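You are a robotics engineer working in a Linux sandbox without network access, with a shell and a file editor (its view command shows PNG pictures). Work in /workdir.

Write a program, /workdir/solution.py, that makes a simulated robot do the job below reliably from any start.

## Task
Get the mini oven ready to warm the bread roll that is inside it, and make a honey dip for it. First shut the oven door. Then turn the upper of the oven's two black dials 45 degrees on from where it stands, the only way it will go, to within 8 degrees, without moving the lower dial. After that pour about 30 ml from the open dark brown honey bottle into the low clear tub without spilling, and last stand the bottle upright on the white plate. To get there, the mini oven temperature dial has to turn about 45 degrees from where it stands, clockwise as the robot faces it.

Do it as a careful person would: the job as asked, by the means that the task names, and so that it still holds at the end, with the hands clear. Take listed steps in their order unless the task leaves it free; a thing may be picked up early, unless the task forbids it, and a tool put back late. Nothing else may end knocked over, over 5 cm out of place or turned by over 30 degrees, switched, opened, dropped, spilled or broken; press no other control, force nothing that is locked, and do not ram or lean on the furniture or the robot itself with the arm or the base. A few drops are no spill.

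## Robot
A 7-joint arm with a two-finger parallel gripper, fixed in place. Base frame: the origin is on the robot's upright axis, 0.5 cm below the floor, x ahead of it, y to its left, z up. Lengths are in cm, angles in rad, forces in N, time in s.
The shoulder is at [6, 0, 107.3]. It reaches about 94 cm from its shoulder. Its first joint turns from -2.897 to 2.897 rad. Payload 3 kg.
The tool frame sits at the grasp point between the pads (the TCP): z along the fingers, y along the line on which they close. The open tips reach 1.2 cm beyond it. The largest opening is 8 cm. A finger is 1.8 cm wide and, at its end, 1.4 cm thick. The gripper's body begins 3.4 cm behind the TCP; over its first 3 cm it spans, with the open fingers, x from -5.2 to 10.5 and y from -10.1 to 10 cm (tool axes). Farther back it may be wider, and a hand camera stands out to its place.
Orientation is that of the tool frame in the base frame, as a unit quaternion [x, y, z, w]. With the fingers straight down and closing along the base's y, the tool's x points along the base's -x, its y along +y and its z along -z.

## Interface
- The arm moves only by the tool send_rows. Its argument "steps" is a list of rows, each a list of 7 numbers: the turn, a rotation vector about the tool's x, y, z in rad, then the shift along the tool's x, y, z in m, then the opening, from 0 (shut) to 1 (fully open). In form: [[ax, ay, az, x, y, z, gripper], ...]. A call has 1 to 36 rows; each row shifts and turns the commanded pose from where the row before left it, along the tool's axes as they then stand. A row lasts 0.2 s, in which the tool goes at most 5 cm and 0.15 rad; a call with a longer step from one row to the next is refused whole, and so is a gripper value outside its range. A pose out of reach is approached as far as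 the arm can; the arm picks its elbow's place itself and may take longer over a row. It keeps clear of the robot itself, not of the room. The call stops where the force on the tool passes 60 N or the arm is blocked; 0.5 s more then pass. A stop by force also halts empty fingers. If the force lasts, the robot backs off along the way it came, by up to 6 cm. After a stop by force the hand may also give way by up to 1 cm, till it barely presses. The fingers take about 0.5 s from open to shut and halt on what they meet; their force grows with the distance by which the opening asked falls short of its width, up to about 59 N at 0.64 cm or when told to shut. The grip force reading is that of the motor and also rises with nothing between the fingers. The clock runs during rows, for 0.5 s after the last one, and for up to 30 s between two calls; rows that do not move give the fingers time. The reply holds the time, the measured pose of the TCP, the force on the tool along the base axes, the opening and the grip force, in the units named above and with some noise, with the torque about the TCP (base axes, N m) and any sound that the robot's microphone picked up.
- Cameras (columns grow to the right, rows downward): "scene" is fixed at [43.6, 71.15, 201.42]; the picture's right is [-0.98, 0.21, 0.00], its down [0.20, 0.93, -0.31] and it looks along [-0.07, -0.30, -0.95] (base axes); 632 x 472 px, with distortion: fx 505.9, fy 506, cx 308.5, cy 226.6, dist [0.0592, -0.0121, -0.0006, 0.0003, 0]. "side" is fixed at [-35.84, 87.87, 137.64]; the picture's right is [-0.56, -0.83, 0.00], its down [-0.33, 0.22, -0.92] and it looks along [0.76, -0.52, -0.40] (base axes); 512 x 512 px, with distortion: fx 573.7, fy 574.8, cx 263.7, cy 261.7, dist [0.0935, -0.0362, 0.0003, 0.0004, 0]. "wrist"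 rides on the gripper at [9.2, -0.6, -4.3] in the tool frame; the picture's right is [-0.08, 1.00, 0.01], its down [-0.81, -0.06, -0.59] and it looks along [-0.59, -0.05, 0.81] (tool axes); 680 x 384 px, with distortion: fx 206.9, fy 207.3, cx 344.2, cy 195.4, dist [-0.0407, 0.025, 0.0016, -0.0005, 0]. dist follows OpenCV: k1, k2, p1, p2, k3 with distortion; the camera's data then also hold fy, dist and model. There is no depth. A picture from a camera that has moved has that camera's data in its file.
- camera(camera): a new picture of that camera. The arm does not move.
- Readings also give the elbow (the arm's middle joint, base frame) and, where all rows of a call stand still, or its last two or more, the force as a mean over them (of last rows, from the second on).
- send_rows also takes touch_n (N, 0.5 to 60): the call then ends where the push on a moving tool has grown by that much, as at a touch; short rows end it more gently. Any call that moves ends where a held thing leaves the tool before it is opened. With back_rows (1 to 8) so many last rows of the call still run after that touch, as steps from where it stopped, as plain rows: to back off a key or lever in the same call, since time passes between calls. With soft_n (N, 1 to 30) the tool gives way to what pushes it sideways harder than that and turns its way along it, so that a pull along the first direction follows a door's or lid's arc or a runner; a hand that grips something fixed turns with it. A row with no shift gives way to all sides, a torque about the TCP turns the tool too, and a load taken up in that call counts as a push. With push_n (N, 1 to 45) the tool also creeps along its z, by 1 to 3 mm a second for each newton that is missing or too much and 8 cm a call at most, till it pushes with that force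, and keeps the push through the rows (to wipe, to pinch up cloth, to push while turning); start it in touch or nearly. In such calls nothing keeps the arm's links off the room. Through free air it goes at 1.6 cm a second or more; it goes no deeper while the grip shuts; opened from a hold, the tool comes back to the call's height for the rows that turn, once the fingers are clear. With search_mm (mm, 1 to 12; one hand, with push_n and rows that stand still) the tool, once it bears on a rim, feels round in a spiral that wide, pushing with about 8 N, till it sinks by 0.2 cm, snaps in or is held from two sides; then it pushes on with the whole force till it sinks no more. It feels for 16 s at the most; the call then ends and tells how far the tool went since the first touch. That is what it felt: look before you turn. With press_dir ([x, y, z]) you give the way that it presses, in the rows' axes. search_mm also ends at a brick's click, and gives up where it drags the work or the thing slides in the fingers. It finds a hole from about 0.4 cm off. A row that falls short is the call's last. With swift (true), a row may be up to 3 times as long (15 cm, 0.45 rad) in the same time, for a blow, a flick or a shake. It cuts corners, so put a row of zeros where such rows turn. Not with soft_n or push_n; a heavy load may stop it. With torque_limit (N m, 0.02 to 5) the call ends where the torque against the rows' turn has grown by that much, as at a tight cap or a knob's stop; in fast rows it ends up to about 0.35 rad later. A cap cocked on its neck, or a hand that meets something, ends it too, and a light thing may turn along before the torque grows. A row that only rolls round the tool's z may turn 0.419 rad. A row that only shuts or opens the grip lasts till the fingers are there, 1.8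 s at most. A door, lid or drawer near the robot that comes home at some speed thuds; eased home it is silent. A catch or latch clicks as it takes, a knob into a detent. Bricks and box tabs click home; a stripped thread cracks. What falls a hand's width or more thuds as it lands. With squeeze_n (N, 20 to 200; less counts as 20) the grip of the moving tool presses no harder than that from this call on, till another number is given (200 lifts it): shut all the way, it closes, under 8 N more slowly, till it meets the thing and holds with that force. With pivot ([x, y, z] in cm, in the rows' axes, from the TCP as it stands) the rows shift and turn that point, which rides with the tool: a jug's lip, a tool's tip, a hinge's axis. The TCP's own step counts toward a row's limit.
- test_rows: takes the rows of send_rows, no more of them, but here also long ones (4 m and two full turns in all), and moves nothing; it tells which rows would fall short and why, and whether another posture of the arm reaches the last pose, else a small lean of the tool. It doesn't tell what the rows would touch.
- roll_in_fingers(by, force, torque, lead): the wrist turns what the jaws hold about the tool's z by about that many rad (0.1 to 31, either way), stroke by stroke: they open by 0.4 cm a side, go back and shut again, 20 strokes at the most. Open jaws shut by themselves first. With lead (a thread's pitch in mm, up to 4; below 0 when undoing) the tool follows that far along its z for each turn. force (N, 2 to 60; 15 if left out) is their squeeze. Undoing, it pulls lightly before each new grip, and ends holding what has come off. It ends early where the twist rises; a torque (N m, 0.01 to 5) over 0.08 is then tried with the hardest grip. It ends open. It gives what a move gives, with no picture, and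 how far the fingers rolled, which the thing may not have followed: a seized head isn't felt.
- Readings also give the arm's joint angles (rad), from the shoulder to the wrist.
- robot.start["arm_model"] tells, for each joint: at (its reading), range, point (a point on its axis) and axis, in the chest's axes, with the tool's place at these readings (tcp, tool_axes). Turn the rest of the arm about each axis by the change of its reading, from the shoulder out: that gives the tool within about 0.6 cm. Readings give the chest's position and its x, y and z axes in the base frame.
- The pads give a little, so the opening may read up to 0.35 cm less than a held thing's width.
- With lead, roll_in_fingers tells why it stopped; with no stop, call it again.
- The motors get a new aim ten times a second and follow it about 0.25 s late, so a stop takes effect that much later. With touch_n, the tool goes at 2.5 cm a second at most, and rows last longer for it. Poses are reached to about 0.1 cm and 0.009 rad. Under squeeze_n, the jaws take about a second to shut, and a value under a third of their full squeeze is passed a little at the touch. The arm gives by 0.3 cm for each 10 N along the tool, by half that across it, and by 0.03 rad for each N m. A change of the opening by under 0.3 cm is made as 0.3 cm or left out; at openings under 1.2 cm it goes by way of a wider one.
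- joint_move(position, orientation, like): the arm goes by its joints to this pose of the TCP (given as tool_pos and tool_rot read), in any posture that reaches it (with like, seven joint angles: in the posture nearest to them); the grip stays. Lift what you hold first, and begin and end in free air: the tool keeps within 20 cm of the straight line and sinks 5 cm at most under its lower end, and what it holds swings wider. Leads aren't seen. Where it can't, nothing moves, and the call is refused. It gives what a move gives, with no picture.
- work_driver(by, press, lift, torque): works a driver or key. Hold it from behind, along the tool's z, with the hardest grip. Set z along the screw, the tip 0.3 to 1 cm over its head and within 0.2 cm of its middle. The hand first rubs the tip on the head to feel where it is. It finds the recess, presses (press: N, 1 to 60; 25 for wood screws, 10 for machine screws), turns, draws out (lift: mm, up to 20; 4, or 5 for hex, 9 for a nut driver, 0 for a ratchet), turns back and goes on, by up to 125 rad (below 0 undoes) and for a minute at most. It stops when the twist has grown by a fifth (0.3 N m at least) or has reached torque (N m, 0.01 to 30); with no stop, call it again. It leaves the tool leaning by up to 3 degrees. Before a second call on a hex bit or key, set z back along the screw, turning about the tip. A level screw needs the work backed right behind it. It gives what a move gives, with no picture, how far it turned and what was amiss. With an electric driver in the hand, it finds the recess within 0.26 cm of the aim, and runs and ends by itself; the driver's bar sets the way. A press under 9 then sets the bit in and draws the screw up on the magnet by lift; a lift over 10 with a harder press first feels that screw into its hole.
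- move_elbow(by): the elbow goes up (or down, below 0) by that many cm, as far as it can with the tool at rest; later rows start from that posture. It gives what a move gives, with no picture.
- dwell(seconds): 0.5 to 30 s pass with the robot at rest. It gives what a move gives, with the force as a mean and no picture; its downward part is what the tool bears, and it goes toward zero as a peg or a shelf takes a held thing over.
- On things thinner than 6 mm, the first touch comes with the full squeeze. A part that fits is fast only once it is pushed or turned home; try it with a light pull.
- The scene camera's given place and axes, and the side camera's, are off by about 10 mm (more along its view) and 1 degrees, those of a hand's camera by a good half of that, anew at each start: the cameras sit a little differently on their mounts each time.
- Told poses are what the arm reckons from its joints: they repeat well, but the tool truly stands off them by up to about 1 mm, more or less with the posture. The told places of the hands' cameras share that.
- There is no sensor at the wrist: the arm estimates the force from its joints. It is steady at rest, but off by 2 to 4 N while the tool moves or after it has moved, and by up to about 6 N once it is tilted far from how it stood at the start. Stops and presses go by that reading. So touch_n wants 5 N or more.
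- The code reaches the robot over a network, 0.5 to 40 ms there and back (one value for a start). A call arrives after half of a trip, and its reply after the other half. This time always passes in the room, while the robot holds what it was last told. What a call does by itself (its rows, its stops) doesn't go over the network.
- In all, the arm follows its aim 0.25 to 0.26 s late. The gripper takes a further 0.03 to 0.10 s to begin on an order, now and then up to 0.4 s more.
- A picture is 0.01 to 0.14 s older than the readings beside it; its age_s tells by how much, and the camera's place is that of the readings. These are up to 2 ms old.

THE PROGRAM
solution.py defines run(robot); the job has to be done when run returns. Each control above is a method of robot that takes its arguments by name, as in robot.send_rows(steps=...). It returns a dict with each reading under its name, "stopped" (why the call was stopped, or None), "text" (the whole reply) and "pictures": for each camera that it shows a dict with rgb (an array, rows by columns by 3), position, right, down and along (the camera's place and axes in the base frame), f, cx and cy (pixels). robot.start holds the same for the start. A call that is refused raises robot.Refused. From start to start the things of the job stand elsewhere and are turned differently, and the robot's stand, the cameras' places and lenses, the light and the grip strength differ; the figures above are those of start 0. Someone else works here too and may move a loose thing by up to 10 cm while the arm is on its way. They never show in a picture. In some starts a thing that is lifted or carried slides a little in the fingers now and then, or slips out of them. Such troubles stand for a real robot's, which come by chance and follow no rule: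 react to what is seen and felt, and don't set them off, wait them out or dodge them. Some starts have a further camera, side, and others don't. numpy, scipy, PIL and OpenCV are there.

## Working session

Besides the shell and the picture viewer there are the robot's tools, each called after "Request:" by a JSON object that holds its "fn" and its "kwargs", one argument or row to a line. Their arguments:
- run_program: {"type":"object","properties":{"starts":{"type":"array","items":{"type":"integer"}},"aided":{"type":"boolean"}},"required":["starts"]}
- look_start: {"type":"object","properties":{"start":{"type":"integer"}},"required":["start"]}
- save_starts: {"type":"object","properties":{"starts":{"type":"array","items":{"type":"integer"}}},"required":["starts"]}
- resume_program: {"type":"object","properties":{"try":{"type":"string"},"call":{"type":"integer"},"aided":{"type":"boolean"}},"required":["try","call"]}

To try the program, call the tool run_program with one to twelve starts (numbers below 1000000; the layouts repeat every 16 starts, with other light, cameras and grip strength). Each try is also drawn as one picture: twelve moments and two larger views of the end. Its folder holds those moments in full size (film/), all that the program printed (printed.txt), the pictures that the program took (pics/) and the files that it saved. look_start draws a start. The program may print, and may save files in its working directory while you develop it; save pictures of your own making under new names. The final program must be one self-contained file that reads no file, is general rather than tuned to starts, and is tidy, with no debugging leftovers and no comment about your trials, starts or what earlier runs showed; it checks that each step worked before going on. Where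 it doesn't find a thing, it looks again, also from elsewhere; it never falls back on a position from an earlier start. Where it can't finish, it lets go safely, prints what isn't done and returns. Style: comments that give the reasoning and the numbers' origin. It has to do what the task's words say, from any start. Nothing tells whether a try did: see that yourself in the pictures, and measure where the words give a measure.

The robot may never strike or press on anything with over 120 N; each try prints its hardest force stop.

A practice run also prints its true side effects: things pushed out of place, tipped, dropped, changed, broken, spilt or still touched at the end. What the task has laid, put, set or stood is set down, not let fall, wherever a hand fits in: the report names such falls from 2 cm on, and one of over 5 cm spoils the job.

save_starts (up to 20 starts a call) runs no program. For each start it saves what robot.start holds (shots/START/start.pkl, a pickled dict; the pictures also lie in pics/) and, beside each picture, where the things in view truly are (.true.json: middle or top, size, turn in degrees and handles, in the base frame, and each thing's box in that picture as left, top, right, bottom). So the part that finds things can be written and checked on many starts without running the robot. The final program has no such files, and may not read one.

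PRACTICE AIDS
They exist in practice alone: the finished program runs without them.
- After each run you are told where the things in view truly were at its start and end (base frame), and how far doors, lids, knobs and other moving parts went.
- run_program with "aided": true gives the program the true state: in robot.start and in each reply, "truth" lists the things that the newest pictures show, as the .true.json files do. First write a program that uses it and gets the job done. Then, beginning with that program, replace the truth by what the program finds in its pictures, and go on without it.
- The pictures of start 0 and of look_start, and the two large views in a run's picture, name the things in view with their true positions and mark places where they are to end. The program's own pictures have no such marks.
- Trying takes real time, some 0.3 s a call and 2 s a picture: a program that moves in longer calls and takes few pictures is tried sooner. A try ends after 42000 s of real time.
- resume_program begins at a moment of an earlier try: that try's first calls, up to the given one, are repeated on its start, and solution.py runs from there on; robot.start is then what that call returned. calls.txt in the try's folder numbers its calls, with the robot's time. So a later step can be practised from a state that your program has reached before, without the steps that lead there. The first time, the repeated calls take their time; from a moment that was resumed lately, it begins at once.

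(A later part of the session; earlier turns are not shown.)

```bash
cd /workdir && ls . src dev runs && cat src/a_arm.py
```

```text
.:
dev
pics
runs
shots
solution.py
src
start0
viz

dev:
base.py
cam.py
crop.py
e1.py
e2.py
e3.py
e4.py
e5.py
m1.py
m2.py
m3.py
mont.py
plan.py
r1.py
r2.py
r3.py
tab.py

runs:
002_start0
003_start0
004_start0
005_start0
006_start0
007_start0
007_start3
007_start6
007_start7

src:
a_arm.py
b_plan.py
import itertools
from dataclasses import dataclass, field

import cv2
import numpy as np
from scipy import ndimage
from scipy.optimize import least_squares
from scipy.spatial.transform import Rotation

UP = np.array([0.0, 0.0, 1.0])


class Trouble(Exception):
    """A step can't be done, or its check says that it didn't work."""


# ---------------------------------------------------------------- poses

def unit(v):
    v = np.asarray(v, float)
    return v / np.linalg.norm(v, axis=-1, keepdims=True)


def level(v):
    """The horizontal part of a vector."""
    return np.asarray(v, float) * (1, 1, 0)


def rot(vec):
    return cv2.Rodrigues(np.asarray(vec, float))[0]


def rotvec(R):
    return Rotation.from_matrix(R).as_rotvec()


def pose(R, p):
    T = np.eye(4)
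    T[:3, :3], T[:3, 3] = R, p
    return T


def inv(T):
    return pose(T[:3, :3].T, -T[:3, :3].T @ T[:3, 3])


def apply(T, points):
    return np.asarray(points, float) @ T[:3, :3].T + T[:3, 3]


def shifted(T, by):
    return pose(T[:3, :3], T[:3, 3] + by)


def backed(T, by):
    """The pose drawn back along the fingers."""
    return shifted(T, -by * T[:3, 2])


def turned(T, vec, about):
    R = rot(vec)
    return pose(R @ T[:3, :3], about + R @ (T[:3, 3] - about))


def aim(z, x):
    """Axes with the given z, and with x as near to the given one as can be."""
    z = unit(z)
    x = unit(np.asarray(x, float) - np.dot(x, z) * z)
    return np.column_stack([x, np.cross(z, x), z])


def facing(yaw, pitch):
    """Tool axes in the oven's frame: camera on top, fingers toward the oven,
    then swung left by yaw and dipped by pitch (degrees)."""
    return rot(UP * np.radians(yaw)) @ rot([-np.radians(pitch), 0, 0]) @ aim([0, 1, 0], UP)


# ---------------------------------------------------------------- the arm

class Kinematics:
    """The arm's joint model, worked for many postures at once."""

    def __init__(self, start):
        model = start["arm_model"]
        chest = pose(np.array(start["chest axes"]).T, start["chest position"])
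        self.zero = np.array(model["at"])
        self.low, self.high = np.array(model["range"]).T
        self.points = apply(chest, model["point"])
        self.axes = unit(np.array(model["axis"]) @ chest[:3, :3].T)
        x, _, z = model["tool_axes"]
        self.tool = pose(chest[:3, :3] @ aim(z, x), apply(chest, model["tcp"]))
        self.shoulder = self.points[1]

    def forward(self, q):
        """Tool axes, TCP, and a point and an axis for each joint."""
        q = np.atleast_2d(q)
        R, t = np.tile(np.eye(3), (len(q), 1, 1)), np.zeros((len(q), 3))
        points, axes = np.empty((2, len(q), 7, 3))
        for j in range(7):
            points[:, j], axes[:, j] = R @ self.points[j] + t, R @ self.axes[j]
            K = np.cross(np.eye(3), self.axes[j])
            a = (q[:, j] - self.zero[j])[:, None, None]
            R = R @ (np.eye(3) + np.sin(a) * K + (1 - np.cos(a)) * (K @ K))
            t = points[:, j] - R @ self.points[j]
        return R @ self.tool[:3, :3], R @ self.tool[:3, 3] + t, points, axes

    def solve(self, q, R_goal, p_goal, rounds):
        """Least joint motion toward the goal, which is how the arm follows rows.
        Gives the postures and what is still missing (1 = 1 rad or 30 cm)."""
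        for done in range(rounds + 1):
            R, p, points, axes = self.forward(q)
            miss = np.hstack([(p_goal - p) / 30, rotvec(R_goal @ R.transpose(0, 2, 1))])
            if done == rounds:
                return q, np.linalg.norm(miss, axis=1)
            Jt = np.concatenate([np.cross(axes, p[:, None] - points) / 30, axes], 2)
            damped = Jt.transpose(0, 2, 1) @ Jt + 1e-3 * np.eye(6)
            step = (Jt @ np.linalg.solve(damped, miss[..., None]))[..., 0]
            step *= np.minimum(1, 0.5 / (np.abs(step).max(1, keepdims=True) + 1e-9))
            q = np.clip(q + step, self.low, self.high)

    def margin(self, q):
        return np.minimum(q - self.low, self.high - q).min(-1)


class Arm:
    """Moves the tool through poses given in the base frame."""

    def __init__(self, robot):
        self.robot = robot
        self.kin = Kinematics(robot.start)
        self.reply = robot.start
        self.opening = 1.0

    @property
    def tool(self):
        return pose(Rotation.from_quat(self.reply["tool_rot"]).as_matrix(), self.reply["tool_pos"])

    @property
    def joints(self):
        return np.array(self.reply["joint angles"])

    @property
    def width(self):
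        return self.reply["width"]

    def rows(self, poses, step, turn):
        rows, at = [], self.tool
        for goal in poses:
            spin, shift = rotvec(at[:3, :3].T @ goal[:3, :3]), goal[:3, 3] - at[:3, 3]
            n = int(max(np.linalg.norm(shift) / step, np.linalg.norm(spin) / turn)) + 1
            for k in range(n):
                axes = at[:3, :3] @ rot(spin * k / n)
                rows.append((spin / n).tolist() + (axes.T @ shift / n / 100).tolist() + [self.opening])
            at = goal
        return rows

    def try_move(self, *poses, step=3.0, turn=0.1, **options):
        """Straight through the poses, at most step cm and turn rad a row. False if stopped."""
        rows = self.rows(poses, step, turn)
        for k in range(0, len(rows), 36):
            self.reply = self.robot.send_rows(steps=rows[k:k + 36], **options)
            if self.reply["stopped"]:
                return False
        return True

    def move(self, *poses, **options):
        """A move through free air: it has to arrive."""
        if not self.try_move(*poses, **options):
            raise Trouble(f"the arm was stopped on its way ({self.reply['stopped']})")
        miss = inv(self.tool) @ poses[-1]
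        if np.linalg.norm(miss[:3, 3]) > 1.0 or np.linalg.norm(rotvec(miss[:3, :3])) > 0.06:
            raise Trouble("the arm fell short of a pose")

    def swing(self, goal, posture):
        self.reply = self.robot.joint_move(
            position=goal[:3, 3].tolist(), like=posture.tolist(),
            orientation=Rotation.from_matrix(goal[:3, :3]).as_quat().tolist())
        if self.reply["stopped"]:
            raise Trouble(f"the arm was stopped on its way ({self.reply['stopped']})")

    def jaws(self, width, squeeze=200):
        self.opening = width / 8
        self.reply = self.robot.send_rows(steps=[[0] * 6 + [self.opening]] * 3, squeeze_n=squeeze)

    def rest(self, seconds):
        """Waits, and gives the mean force on the tool."""
        self.reply = self.robot.dwell(seconds=seconds)
        return np.array(self.reply["mean force"])
```

```bash
cd /workdir && cat src/b_plan.py
```

```text
# ---------------------------------------------------------------- shapes

# The things' shapes, measured in pictures. All of them are multiplied by one scale,
# which is found anew from the oven's size. The oven's frame has its origin on the
# door's hinge, x to the right along the hinge, y into the oven and z up.
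OVEN_LOW, OVEN_HIGH = (-21.9, -0.3, -2.2), (21.5, 30.2, 23.4)
DOOR_LEFT, DOOR_RIGHT, DOOR_HEIGHT, DOOR_THICK = -21.5, 13.75, 23.2, 1.0
BAR, BAR_RADIUS, BAR_HALF = np.array([-4.2, -4.35, 21.55]), 0.6, 13.0   # handle of the shut door
DIAL, LOWER_DIAL = np.array([18.1, -0.35, 17.05]), np.array([18.1, -0.35, 7.2])
DIAL_RADIUS, DIAL_DRUM, DIAL_FIN = 1.5, 1.1, 2.15   # drum and fin stand out this far
BOTTLE_HEIGHT, BODY_RADIUS, NECK_RADIUS = 17.7, 3.8, 1.55
TUB_HEIGHT, TUB_RADIUS = 6.0, 4.9
PLATE_HEIGHT, PLATE_RADIUS = 2.0, 9.9

# The hand as balls (x, y, z, radius in the tool frame): its body and the body's corners,
# the box under it, the camera on its stalk, and the wrist with its side grip.
HAND = np.array(
    [[0, y, -5.6, 2.2] for y in np.linspace(-8, 8, 9)]
    + [[0, y, -8.3, 2.6] for y in np.linspace(-7.8, 7.8, 5)]
    + [[x, y, -4.4, 1.0] for x in (-1, 1) for y in (-9, -3, 0, 3, 9)]
    + [[-3.9, y, z, 1.6] for y in (-1, 1) for z in (-6.2, -8.4)]
    + [[9.2, 0, -5.5, 2.0], [6.5, 0, -7.0, 1.0], [4.5, 0, -8.2, 1.0]])
WRIST = np.array([[0, 0, -12.5, 4.5], [-4.6, -4.6, -12.3, 2.8], [0, 0, -17, 4.6], [0, 0, -22, 5.0]])
NOTHING = np.empty((0, 4))


def finger_balls(width):
    return np.array([[0, side * (width / 2 + y), z, r]
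                     for side in (-1, 1) for y, z, r in ((0.5, 0.2, 1.1), (1.3, -2.0, 1.4))])


def bottle_balls(held, scale):
    """The bottle as balls; held is the pose of its foot in the tool frame."""
    balls = np.array([[0, 0, z, r] for z, r in ((3.9, 3.9), (7, 3.8), (10.5, 4.0), (13.8, 3.3))]
                     + [[2.6 * np.cos(a), 2.6 * np.sin(a), 1.1, 1.4] for a in np.arange(6) * np.pi / 3]) * scale
    return np.column_stack([apply(held, balls[:, :3]), balls[:, 3]])


def link_balls(points, axes):
    """Centres and radii of balls over the upper arm, elbow, forearm and wrist joint."""
    shoulder, elbow, wrist = points[:, 1], points[:, 3], points[:, 4]
    upper, hinge, fore, side = (axes[:, j] for j in (2, 3, 4, 5))
    centres = [shoulder + 19 * upper, shoulder + 26 * upper, elbow + 5.5 * hinge, elbow - 5.5 * hinge,
               wrist - 32 * fore, wrist - 24 * fore, wrist - 16 * fore + 5 * side,
               wrist - 9 * fore + 9 * side, wrist + 7.5 * side, wrist]
    return np.stack(centres, 1), np.array([6, 6, 5.8, 5.8, 6, 6, 4, 3.5, 5.3, 5.3])


def box_gap(p, low, high):
    out = np.maximum(np.asarray(low) - p, p - high)
    return np.linalg.norm(np.maximum(out, 0), axis=-1) + np.minimum(out.max(-1), 0)


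def can_gap(p, foot, radius, height):
    flat = np.stack([np.hypot(p[..., 0] - foot[0], p[..., 1] - foot[1]), p[..., 2] - foot[2]], -1)
    return box_gap(flat, (-radius, 0), (radius, height))


def door_turn(degrees):
    """Takes points of the shut door to where they are at that opening."""
    return rot([np.radians(degrees), 0, 0])


@dataclass
class Kitchen:
    """What is known of the workplace. Loose things are given by the middle of their foot."""
    oven: np.ndarray = None
    scale: float = 1.0
    door: float = 0.0
    bottle: np.ndarray = None
    tub: np.ndarray = None
    plate: np.ndarray = None
    toaster: np.ndarray = None      # the point on the counter under its lever

    def at(self, points):
        """From the oven's frame at scale 1 to the base frame."""
        return apply(self.oven, np.asarray(points, float) * self.scale)

    def local(self, points):
        return apply(inv(self.oven), points) / self.scale

    def axes(self, yaw, pitch):
        return self.oven[:3, :3] @ facing(yaw, pitch)

    def gap(self, points, ignore=()):
        """Distance from each point to the nearest thing."""
        p = self.local(points)
        on_door = p @ door_turn(self.door)
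        x, y, top = self.local(self.toaster)
        bottle, tub, plate = self.local([self.bottle, self.tub, self.plate])
        drum = np.array([DIAL_RADIUS, DIAL_FIN, DIAL_RADIUS])
        bar = np.array([BAR_HALF, BAR_RADIUS, BAR_RADIUS])
        parts = {
            "oven": [(box_gap, p, OVEN_LOW, OVEN_HIGH), (box_gap, p, LOWER_DIAL - drum, LOWER_DIAL + drum)],
            "dial": [(box_gap, p, DIAL - drum, DIAL + drum)],
            "door": [(box_gap, on_door, (DOOR_LEFT, -DOOR_THICK, 0), (DOOR_RIGHT, 0, DOOR_HEIGHT)),
                     (box_gap, on_door, BAR - bar, BAR + bar)],
            # The oven's counter, and the toaster's, which begins half way between the two.
            "counter": [(box_gap, p, (-28, -16, -99), (x, 99, OVEN_LOW[2])),
                        (box_gap, p, ((OVEN_HIGH[0] + x) / 2 - 0.5, -17.5, -99), (300, 99, top))],
            "toaster": [(box_gap, p, (x - 9, y + 5, top), (x + 9, y + 31, top + 21)),
                        (box_gap, p, (x - 7, y + 1.7, top), (x + 7, y + 31, top + 20.5)),
                        (box_gap, p, (x - 2.5, y - 1.5, top), (x + 4, y + 3, top + 16.5))],
            # Other people's things stand behind the plate and beyond it: keep out of there.
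            "others": [(box_gap, p, (x, max(plate[1] + PLATE_RADIUS, 10), top), (300, 99, top + 30)),
                       (box_gap, p, (plate[0] + PLATE_RADIUS, -17.5, top), (300, 99, top + 5)),
                       (box_gap, p, (plate[0] + 25, -17.5, top), (300, 99, top + 30))],
            "plate": [(can_gap, p, plate, PLATE_RADIUS, PLATE_HEIGHT)],
            "tub": [(can_gap, p, tub, TUB_RADIUS + 0.1, TUB_HEIGHT)],
            "bottle": [(can_gap, p, bottle, BODY_RADIUS, 12.8), (can_gap, p, bottle, 3.3, 15.4),
                       (can_gap, p, bottle, NECK_RADIUS, BOTTLE_HEIGHT)],
        }
        return self.scale * np.min([shape(*args) for name, shapes in parts.items() if name not in ignore
                                    for shape, *args in shapes], 0)


# ---------------------------------------------------------------- planning

@dataclass
class Way:
    """One way of doing a stage: the poses that the tool passes through."""
    poses: list
    cost: float = 0.0
    detail: object = None


@dataclass
class Leg:
    """What holds on the stretch up to a pose: the balls that ride on the hand,
    and the things that may be touched."""
    load: np.ndarray = field(default_factory=lambda: finger_balls(8))
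    ignore: tuple = ()


class Planner:
    """Picks, among ways of doing a step, one that the joints allow and that leaves most room."""
    LEAST = np.array([0.5, 1.0, 0.04])     # to the kitchen (cm), to the robot itself (cm), to a joint's end (rad)
    AMPLE = np.array([3.0, 4.0, 0.35])
    WEIGHT = np.array([4.0, 1.0, 1.0])

    def __init__(self, arm, kitchen):
        self.arm, self.kin, self.kitchen = arm, arm.kin, kitchen

    def room(self, q, leg):
        """For each posture, the three kinds of room in the order of LEAST."""
        R, p, points, axes = self.kin.forward(q)
        links, link_radii = link_balls(points, axes)
        riding = np.vstack([WRIST, HAND, leg.load])
        balls = np.concatenate([links, p[:, None] + riding[:, :3] @ R.transpose(0, 2, 1)], 1)
        radii = np.r_[link_radii, riding[:, 3]]
        kitchen = self.kitchen.gap(balls, leg.ignore) - radii
        # The robot's own stand: its top plate, its mast and the head on the mast.
        stand = np.min([box_gap(balls, (-18, -12, 0), (18, 22, 74)), can_gap(balls, (-14, 18, 74), 3, 90),
                        can_gap(balls, (-14, 18, 148), 15, 30)], 0) - radii
        outer, hand, fore = slice(6, None), slice(len(link_radii) + len(WRIST), None), slice(5, 9)
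        column = np.min([can_gap(balls[:, outer], self.kin.shoulder - 34 * UP, 7.5, 34)]
                        + [np.linalg.norm(balls[:, outer] - self.kin.shoulder - side * axes[:, 1:2], axis=-1) - 6.5
                           for side in (-7, 7)], 0) - radii[outer]
        forearm = (np.linalg.norm(balls[:, fore, None] - balls[:, None, hand], axis=-1)
                   - radii[fore, None] - radii[hand])
        own = np.min([stand.min(1), column.min(1), forearm.min((1, 2))], 0)
        return np.column_stack([kitchen.min(1), own, self.kin.margin(q)])

    def follow(self, q, poses, legs):
        """Runs each posture through its poses. Gives the last postures and a cost (inf if it fails)."""
        q, least, travel = q.copy(), np.tile(self.AMPLE, (len(q), 1)), np.zeros(len(q))
        live = np.arange(len(q))
        for k, leg in enumerate(legs):
            R, p = self.kin.forward(q)[:2]
            spin, shift = rotvec(R.transpose(0, 2, 1) @ poses[:, k, :3, :3]), poses[:, k, :3, 3] - p
            count = np.ceil(np.maximum(np.linalg.norm(shift, axis=1) / 3, np.linalg.norm(spin, axis=1) / 0.16) + 1e-6)
            for i in range(1, int(count.max()) + 1):
                now = live[count[live] >= i]
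                if not len(now):
                    break
                part = i / count[now, None]
                R_goal = R[now] @ Rotation.from_rotvec(spin[now] * part).as_matrix()
                new, miss = self.kin.solve(q[now], R_goal, p[now] + shift[now] * part, 2)
                travel[now] += np.linalg.norm(new - q[now], axis=1)
                q[now], least[now] = new, np.minimum(least[now], self.room(new, leg))
                live = np.setdiff1d(live, now[(miss > 0.015) | (least[now] < self.LEAST).any(1)])
        cost = np.full(len(q), np.inf)
        cost[live] = (1 - least[live] / self.AMPLE) ** 2 @ self.WEIGHT + 0.03 * travel[live]
        return q, cost

    def entries(self, first, leg, tries):
        """Postures at the first poses to which the joints can swing straight and in free air."""
        here = self.arm.joints
        way = np.repeat(np.arange(len(first)), tries)
        goal = first[way]
        # Guesses with the elbow up and the first joint roughly toward the goal.
        q = np.random.default_rng(0).uniform([-1, -0.8, -1, 1.5, -2.5, 0, -3.4], [1, 0.8, 1, 2.7, 2.5, 2, 1.8],
                                             (len(way), 7))
        q[:, 0] += np.arctan2(goal[:, 1, 3] - self.kin.shoulder[1], goal[:, 0, 3] - self.kin.shoulder[0])
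        q[::tries] = here
        q, miss = self.kin.solve(q, goal[:, :3, :3], goal[:, :3, 3], 25)
        good = miss < 0.003
        # A swing may stray from its line, so it gets twice the ample room, or what there is at its ends.
        need = np.minimum(np.minimum(self.room(q, leg), self.room(here, leg)) * 0.8, (2 * self.AMPLE[0], 2.5, 0))
        for part in np.linspace(0, 1, 14)[1:-1]:
            good &= (self.room(here + part * (q - here), leg) >= need).all(1)
        return way[good], q[good], 0.05 * np.linalg.norm(q[good] - here, axis=1)

    def search(self, stages, swing):
        """Beam search through stages, each (ways, legs). With swing, the arm may take any posture
        at the first pose. Gives (cost, first posture, first stage's way) for the best few."""
        ways, legs = stages[0]
        if swing:
            first = np.array([w.poses[0] for w in ways])
            choice, q, cost = self.entries(first, legs[0], int(np.clip(500 // len(ways), 4, 40)))
        else:
            choice, q, cost = np.arange(len(ways)), np.tile(self.arm.joints, (len(ways), 1)), np.zeros(len(ways))
        origins, origin = [(posture, ways[k]) for posture, k in zip(q, choice)], np.arange(len(q))
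        for n, (ways, legs) in enumerate(stages):
            if not len(q):
                break
            if n:
                choice = np.tile(np.arange(len(ways)), len(q))
                q, cost, origin = (np.repeat(a, len(ways), 0) for a in (q, cost, origin))
            q, more = self.follow(q, np.array([w.poses for w in ways])[choice], legs)
            cost = cost + more + np.array([w.cost for w in ways])[choice]
            best = np.argsort(cost)[:min(20, np.isfinite(cost).sum())]
            q, cost, origin = q[best], cost[best], origin[best]
        return [(c, *origins[k]) for c, k in zip(cost, origin)]

    def enter(self, plans, what):
        """Swings the arm to the first pose of the best plan that the robot accepts, and gives its way."""
        for _, posture, way in sorted(plans, key=lambda plan: plan[0]):
            try:
                self.arm.swing(way.poses[0], posture)
                return way
            except self.arm.robot.Refused:
                continue
        raise Trouble(f"the arm has no clear way to {what}")
```

```bash
cd /workdir && cat dev/e4.py dev/e5.py dev/e3.py dev/cam.py dev/tab.py dev/mont.py
```

```text
import pickle, time
np.set_printoptions(precision=2, suppress=True, linewidth=200)
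def truth(reply): return {t["name"]: t for t in reply["truth"]}
def true_kitchen(tr):
    D=tr["mini oven door"];u = unit(D["axis"]);f = lambda t: np.array([*t["centre"][:2], t["foot_top_z"][0]])
    k=Kitchen(pose(np.column_stack([u, np.cross(UP, u), UP]), D["pivot"]), tr["side plate"]["size"][0] / 20, D['now'], f(tr["honey bottle"]), f(tr["portion tub"]), f(tr["side plate"]))
    k.toaster=k.at([43.8,.7,k.local(k.tub)[2]]);return k

def door_stage(k):
    def under_bar(angle, yaw, pitch, along):
        R = k.axes(yaw, pitch)
        return pose(R, k.at(door_turn(angle) @ BAR + (along, 0, 0)) - R @ [0.9 + BAR_RADIUS, 0, -0.8])
    ways = []
    angles = np.linspace(k.door, 0, 12)
    for yaw, pitch, along in itertools.product((-8, 0, 8), (5, 15, 25), (-6, 0, 4)):
        arc = [under_bar(a, yaw, np.interp(a, (20, 88), (45, pitch)), along) for a in angles]
        below = shifted(arc[0], -2 * arc[0][:3, 0])
        out = shifted(below, -7 * k.oven[:3, 1])
        ways.append(Way([shifted(out, 14 * UP), out, below] + arc + [shifted(arc[-1], -6 * k.oven[:3, 1])],
                        0.02 * abs(yaw) + 0.01 * abs(pitch - 10) + 0.01 * abs(along), (yaw, pitch, along)))
    tips = finger_balls(0)
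    return ways, [Leg(tips)] * 2 + [Leg(tips, ("door",))] * 14

def dial_stage(k, sweep=45):
    axis = k.oven[:3, 1]
    ways = []
    for roll, pitch in itertools.product(range(-180, 180, 10), range(-50, 51, 10)):
        stand_off = 1.2 * np.cos(np.radians(pitch)) + 0.9 * abs(np.sin(np.radians(pitch))) + 0.25
        grip = turned(pose(k.axes(0, pitch), k.at(DIAL) - stand_off * axis), axis * np.radians(roll), k.at(DIAL))
        if grip[2,2]>0.01: continue
        end = turned(grip, axis * np.radians(sweep), k.at(DIAL))
        ways.append(Way([shifted(backed(grip, 6), 6 * UP), backed(grip, 3), grip, end, backed(end, 3), shifted(backed(end, 6), 6 * UP)], 0.005 * abs(pitch), (roll, pitch)))
    tips = finger_balls(5)
    return ways, [Leg(tips), Leg(tips, ("dial",))] + [Leg(NOTHING, ("dial",))] * 3 + [Leg(tips, ("dial",))]
def run(robot):
    arm=Arm(robot);k=true_kitchen(truth(robot.start));P=Planner(arm,k)
    def show(n,c='scene'):
        t=truth(robot.camera(camera=c)); print(n,arm.reply['time'],arm.reply['force'],arm.reply['moment'],arm.width,arm.reply['stopped'],arm.reply.get('sound'),[t[x]['now'] for x in ('mini oven door','mini oven temperature dial') if x in t],[l for l in arm.reply['text'].split('\n') if 'ound' in l or 'heard' in l])
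    t=time.time();plans=P.search([door_stage(k)],True);print(time.time()-t,[(round(c,2),w.detail) for c,q,w in plans[:3]])
    arm.jaws(0);w=P.enter(plans,'door')
    arm.move(*w.poses[1:3]);show('below','wrist')
    for i,T in enumerate(w.poses[3:-1]):
        arm.try_move(T,step=1); show(88-8*i)
    arm.try_move(shifted(T,1.5*k.oven[:3,1]),step=.2,touch_n=15);show('press'); print(k.local(arm.tool[:3,3])-k.local(T[:3,3]))
    arm.move(w.poses[-1]);show('off','wrist');k.door=0
    arm.move(pose(k.axes(0,10),k.at([10,-16,22])));show('look','wrist')
    arm.move(pose(k.axes(-20,20),k.at([2,-14,25])));show('look','wrist')
    t=time.time();plans=P.search([dial_stage(k)],True);print(time.time()-t,[(round(c,2),w.detail) for c,q,w in plans[:12:2]])
    arm.jaws(5);w=P.enter(plans,'dial')
    arm.move(w.poses[1]);show('pre','wrist')
    arm.move(w.poses[2],step=.5);show('at','wrist')
    arm.jaws(0,30);show('grip','wrist')
    arm.try_move(w.poses[3],turn=.05);show('turned','wrist')
    arm.jaws(5);arm.move(*w.poses[4:]);show('off','wrist')
def run(robot):
    arm = Arm(robot)
    tr = truth(robot.start)
    w = World(tr); s=w.s; w.door=88
    R = w.O[:3,:3] @ ypr(-5, 30, 0)
    z = R[:,2]
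    G = pose(R, w.bottle + UP*(17.7*s-1.4))
    pre = shifted(G, -6*z); high = shifted(pre, UP*18)
    R0 = w.O[:3,:3] @ ypr(-20, 30, 0)
    gam=np.radians(20); e=-R0[:,1]*np.cos(gam)+unit(R0[:,2]*[1,1,0])*np.sin(gam)
    def pourpose(a):
        Q=rot(np.cross(UP,e)*np.radians(a)); h=np.interp(a,[0,40,70,85],[27,22,13,11])
        return pose(Q@R0,w.tub+UP*h-Q@(1.4*UP+1.55*e))
    up = shifted(G, UP*14)
    path=[high, pre, G, up]+[pourpose(a) for a in (0,30,50,70,90,110)]
    arm.jmove(high, arm.best(path))
    def show(n,t=2):
        r=robot.dwell(seconds=t); print(n, r['time'], r['mean force'], r['moment'], r['width'], r.get('sound',''))
    def see(c):
        t=truth(robot.camera(camera=c)); b=t.get('honey bottle')
        print('   ',b and (b['tilt'],apply(inv(arm.T),b['centre'])), arm.q, np.array(arm_gaps(arm.kin,w,arm.q,['bottle'],3.2)).ravel())
    arm.move(pre); show('pre')
    arm.move(G, 1, touch_n=6); show('G'); print(arm.T[:3,3]-G[:3,3])
    arm.jaws(0, squeeze_n=200); show('closed')
    arm.move([shifted(G,UP*1),up],2); show('up')
    see('wrist')
    arm.move([pourpose(a) for a in (0,15,30,45,60,70)],2); show('70')
    for a in range(78,96,2):
        arm.move(pourpose(a),1,.04)
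        print(a,[robot.dwell(seconds=1)['mean force'][2] for _ in range(8)])
        see('wrist')
        if a>84: robot.camera(camera='side')
    arm.move([pourpose(a) for a in (80,60,40,20,0)],1,.06); show('back'); see('wrist'); see('scene')
import json,sys,glob
sys.path.insert(0,'/workdir/dev')
from base import *
from scipy.optimize import least_squares
class Cam:
        d=json.load(open(path[:-4]+'.json')); s.im=cv2.imread(path); s.d=d
        s.T0=pose(aim(d['along'],d['right']),d['position']); s.T=s.T0.copy()
        s.K=np.array([[d['f'],0,d['cx']],[0,d['fy'],d['cy']],[0,0,1]]); s.D=np.array(d['dist'],float)
    def corr(s,x): s.T=s.T0@pose(rot(x[3:6]),x[:3])
    def proj(s,P):
        c=apply(inv(s.T),np.atleast_2d(P))
        return cv2.projectPoints(c,np.zeros(3),np.zeros(3),s.K,s.D)[0][:,0]
    def norm(s,px):
        n=cv2.undistortPointsIter(np.array(px,float).reshape(-1,1,2),s.K,s.D,None,None,(3,50,1e-6))[:,0]
        return np.c_[n,np.ones(len(n))]
    def ray(s,px): return unit(s.norm(px)@s.T[:3,:3].T)
def tri(obs):
    A=np.zeros((3,3));b=np.zeros(3)
    for c,px in obs:
        d=c.ray(px)[0];M=np.eye(3)-np.outer(d,d);A+=M;b+=M@c.T[:3,3]
    P=np.linalg.solve(A,b)
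    return P,[round(float(np.linalg.norm(c.proj(P)[0]-px)),1) for c,px in obs]
def handeye(cams):
    sift=cv2.SIFT_create(contrastThreshold=0.015);F=[]
    for c in cams:
        k,d=sift.detectAndCompute(cv2.cvtColor(c.im,cv2.COLOR_BGR2GRAY),None);F.append((np.array([p.pt for p in k]),d))
    M=[]
    for i in range(len(cams)):
        for j in range(i):
            m=[(a.queryIdx,a.trainIdx) for a,b in cv2.BFMatcher().knnMatch(F[i][1],F[j][1],k=2) if a.distance<.8*b.distance]
            if len(m)<3: continue
            m=np.array(m);M.append([i,j,unit(cams[i].norm(F[i][0][m[:,0]])),unit(cams[j].norm(F[j][0][m[:,1]]))])
    def res(x):
        for c in cams:c.corr(x)
        r=[]
        for i,j,a,b in M:
            a=a@cams[i].T[:3,:3].T;b=b@cams[j].T[:3,:3].T;t=unit(cams[i].T[:3,3]-cams[j].T[:3,3])
            na,nb=np.cross(t,a),np.cross(t,b)
            r.append((na*b).sum(1)/np.sqrt((na**2).sum(1)+(nb**2).sum(1))*200/.4)
        return np.concatenate(r)
    x=np.zeros(6)
    for sc in (5,2,1):
        o=least_squares(lambda x:np.r_[res(x),x[:3]/.5,x[3:]/.01],x,loss='cauchy',f_scale=sc);x=o.x
    r=res(x);print('handeye',x[:3],np.degrees(x[3:]),(abs(r)<2).sum(),len(r),np.sqrt(np.diag(np.linalg.inv(o.jac.T@o.jac)))*[1,1,1,57,57,57]);return x
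import json,pickle,numpy as np,glob,sys,os
np.set_printoptions(precision=1,suppress=True,linewidth=200)
def truth(s):
    T={}
    for f in glob.glob(f'/workdir/shots/{s}/pics/*.true.json'):
        for t in json.load(open(f))['things']: T[t['name']]=t
    return T
if __name__=='__main__':
  for s in sorted(int(x) for x in os.listdir('shots')):
    T=truth(s); d=pickle.load(open(f'shots/{s}/start.pkl','rb'))
    D=T['mini oven door'];K=T['mini oven temperature dial']
    u=np.array(D['axis']);u/=np.linalg.norm(u);v=np.cross([0,0,1],u);R=np.array([u,v,[0,0,1]])
    o=np.array(D['pivot'])
    L=lambda p:R@(np.array(p)-o)
    print(s,'yaw %.1f'%np.degrees(np.arctan2(v[1],v[0])),'piv',o,'now',D['now'],D['shut_open'],'sh',L([6,0,107.3]),'c',L(D['centre']),'h',L(D['handles'][0]),'dial',L(K['centre']),L(K['pivot']),K['now'],list(d['pictures']),d['tool_pos'],d['chest position'])
    for n in ['honey bottle','portion tub','side plate']:
        if n in T: print('      ',n,L(T[n]['centre']),T[n]['size'],T[n]['foot_top_z'],T[n]['yaw'],end='')
    print([n for n in T if n not in ['honey bottle','portion tub','side plate','mini oven door','mini oven temperature dial']])
import sys,cv2,numpy as np
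def mont(ims,cols,out,scale=1,labels=None):
    ims=[cv2.resize(i,None,fx=scale,fy=scale,interpolation=cv2.INTER_AREA if scale<1 else cv2.INTER_CUBIC) for i in ims]
    h=max(i.shape[0] for i in ims);w=max(i.shape[1] for i in ims)
    rows=(len(ims)+cols-1)//cols
    M=np.zeros((rows*h,cols*w,3),np.uint8)
    for k,i in enumerate(ims):
        r,c=divmod(k,cols)
        M[r*h:r*h+i.shape[0],c*w:c*w+i.shape[1]]=i
        if labels: cv2.putText(M,str(labels[k]),(c*w+5,r*h+20),0,0.7,(0,255,255),2)
    cv2.imwrite(out,M)
if __name__=='__main__':
    out,cols,scale=sys.argv[1],int(sys.argv[2]),float(sys.argv[3])
    fs=sys.argv[4:]
    mont([cv2.imread(f) for f in fs],cols,out,scale,[f.replace('pics/','').replace('shots/','').replace('tries/','')[-28:-4] for f in fs])
```

```bash
cd /workdir && ls runs/007_start3/pics runs/007_start0/pics | head -80; cat runs/007_start3/printed.txt | cut -c1-200; python dev/mont.py viz/a.png 2 1 $(ls runs/007_start3/pics/*wrist.png | sed -n '2,9p')
```

```text
runs/007_start0/pics:
000_scene.json
000_scene.png
000_side.json
000_side.png
000_wrist.json
000_wrist.png
005_wrist.json
005_wrist.png
007_scene.json
007_scene.png
009_scene.json
009_scene.png
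011_scene.json
011_scene.png
013_scene.json
013_scene.png
015_scene.json
015_scene.png
017_scene.json
017_scene.png
019_scene.json
019_scene.png
021_scene.json
021_scene.png
023_scene.json
023_scene.png
025_scene.json
025_scene.png
027_scene.json
027_scene.png
029_scene.json
029_scene.png
031_scene.json
031_scene.png
033_wrist.json
033_wrist.png
035_wrist.json
035_wrist.png
037_wrist.json
037_wrist.png

runs/007_start3/pics:
000_scene.json
000_scene.png
000_side.json
000_side.png
000_wrist.json
000_wrist.png
005_wrist.json
005_wrist.png
007_scene.json
007_scene.png
009_scene.json
009_scene.png
011_scene.json
011_scene.png
013_scene.json
013_scene.png
015_scene.json
015_scene.png
017_scene.json
017_scene.png
019_scene.json
019_scene.png
021_scene.json
021_scene.png
023_scene.json
023_scene.png
025_scene.json
025_scene.png
027_scene.json
027_scene.png
029_scene.json
029_scene.png
031_scene.json
031_scene.png
033_wrist.json
033_wrist.png
035_wrist.json
1.3432974815368652 [(np.float64(0.28), (0, 15, 0)), (np.float64(0.28), (0, 15, 0)), (np.float64(0.28), (0, 15, 0))]
below 8.4 [0.1, 0.3, -2.7] [-0.15, -0.28, 0.05] 0.0 None None [88.0, -0.0] []
88 9.5 [-0.9, 1.4, -4.2] [-0.08, -0.35, -0.15] 0.0 None None [88.0, -0.0] []
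80 10.8 [-0.7, 0.1, -3.0] [-0.04, -0.35, -0.13] 0.0 None None [79.7, -0.0] []
72 12.0 [-1.9, 1.4, -4.1] [-0.27, -0.48, -0.1] 0.0 None None [72.0, -0.0] []
64 13.3 [-0.1, 1.9, -3.0] [-0.1, -0.29, -0.15] 0.0 None None [63.9, -0.0] []
56 14.6 [-0.9, 1.3, -1.8] [-0.2, -0.22, -0.04] 0.0 None None [56.0, -0.0] []
48 15.9 [-1.3, 0.9, -2.1] [-0.23, -0.21, -0.1] 0.0 None None [47.9, -0.0] []
40 17.3 [-0.2, 0.4, -3.7] [-0.1, -0.39, -0.07] 0.0 None None [40.1, -0.0] []
32 18.6 [0.4, 0.8, -2.2] [-0.15, -0.13, 0.04] 0.0 None None [31.9, -0.0] []
24 19.7 [0.3, 1.2, -1.6] [-0.17, -0.25, -0.1] 0.0 None None [24.2, -0.0] []
16 21.0 [-0.9, 1.1, -2.8] [-0.2, -0.45, -0.25] 0.0 None None [16.1, -0.0] []
8 22.4 [0.0, 0.8, -1.9] [0.01, -0.3, -0.16] 0.0 None None [7.9, -0.0] []
0 23.7 [-0.1, 0.5, -1.4] [-0.23, -0.14, -0.1] 0.0 None None [-0.0, -0.0] ['heard: click']
press 25.1 [0.3, 0.5, -1.8] [-0.11, -0.28, 0.01] 0.0 stopped in row 4: the force on the tool changed by as much as was asked; the commanded pose now lies on the row's line, as far along as the tool go
[-0.06  0.16 -0.09]
off 26.4 [0.5, 1.4, -1.1] [-0.07, -0.22, -0.11] 0.0 None None [-0.0, -0.0] []
look 28.3 [0.2, 1.4, -2.5] [-0.1, -0.29, -0.19] 0.0 None None [-0.0, -0.0] []
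look 29.8 [-0.2, 0.3, -1.8] [-0.14, -0.47, -0.11] 0.0 None None [-0.0, -0.0] []
1.292053461074829 [(np.float64(2.25), (100, -30)), (np.float64(2.27), (90, -30)), (np.float64(2.36), (110, -30)), (np.float64(2.73), (110, -30))]
pre 37.1 [-1.2, 0.5, -2.2] [-0.27, -0.25, -0.07] 5.02 None None [-0.0, -0.0] []
at 39.0 [-1.3, 0.3, -1.7] [-0.17, -0.38, -0.04] 5.02 None None [-0.0, -0.0] []
grip 41.0 [-1.0, 0.2, -1.6] [-0.15, -0.07, -0.01] 3.14 None None [-0.0, 0.1] []
turned 44.7 [0.1, 1.6, 0.2] [-0.28, -0.41, -0.09] 3.14 None None [-0.0, 45.0] []
off 47.3 [0.3, 0.1, -2.4] [-0.12, -0.47, -0.04] 5.06 None None [-0.0, 44.8] []
```

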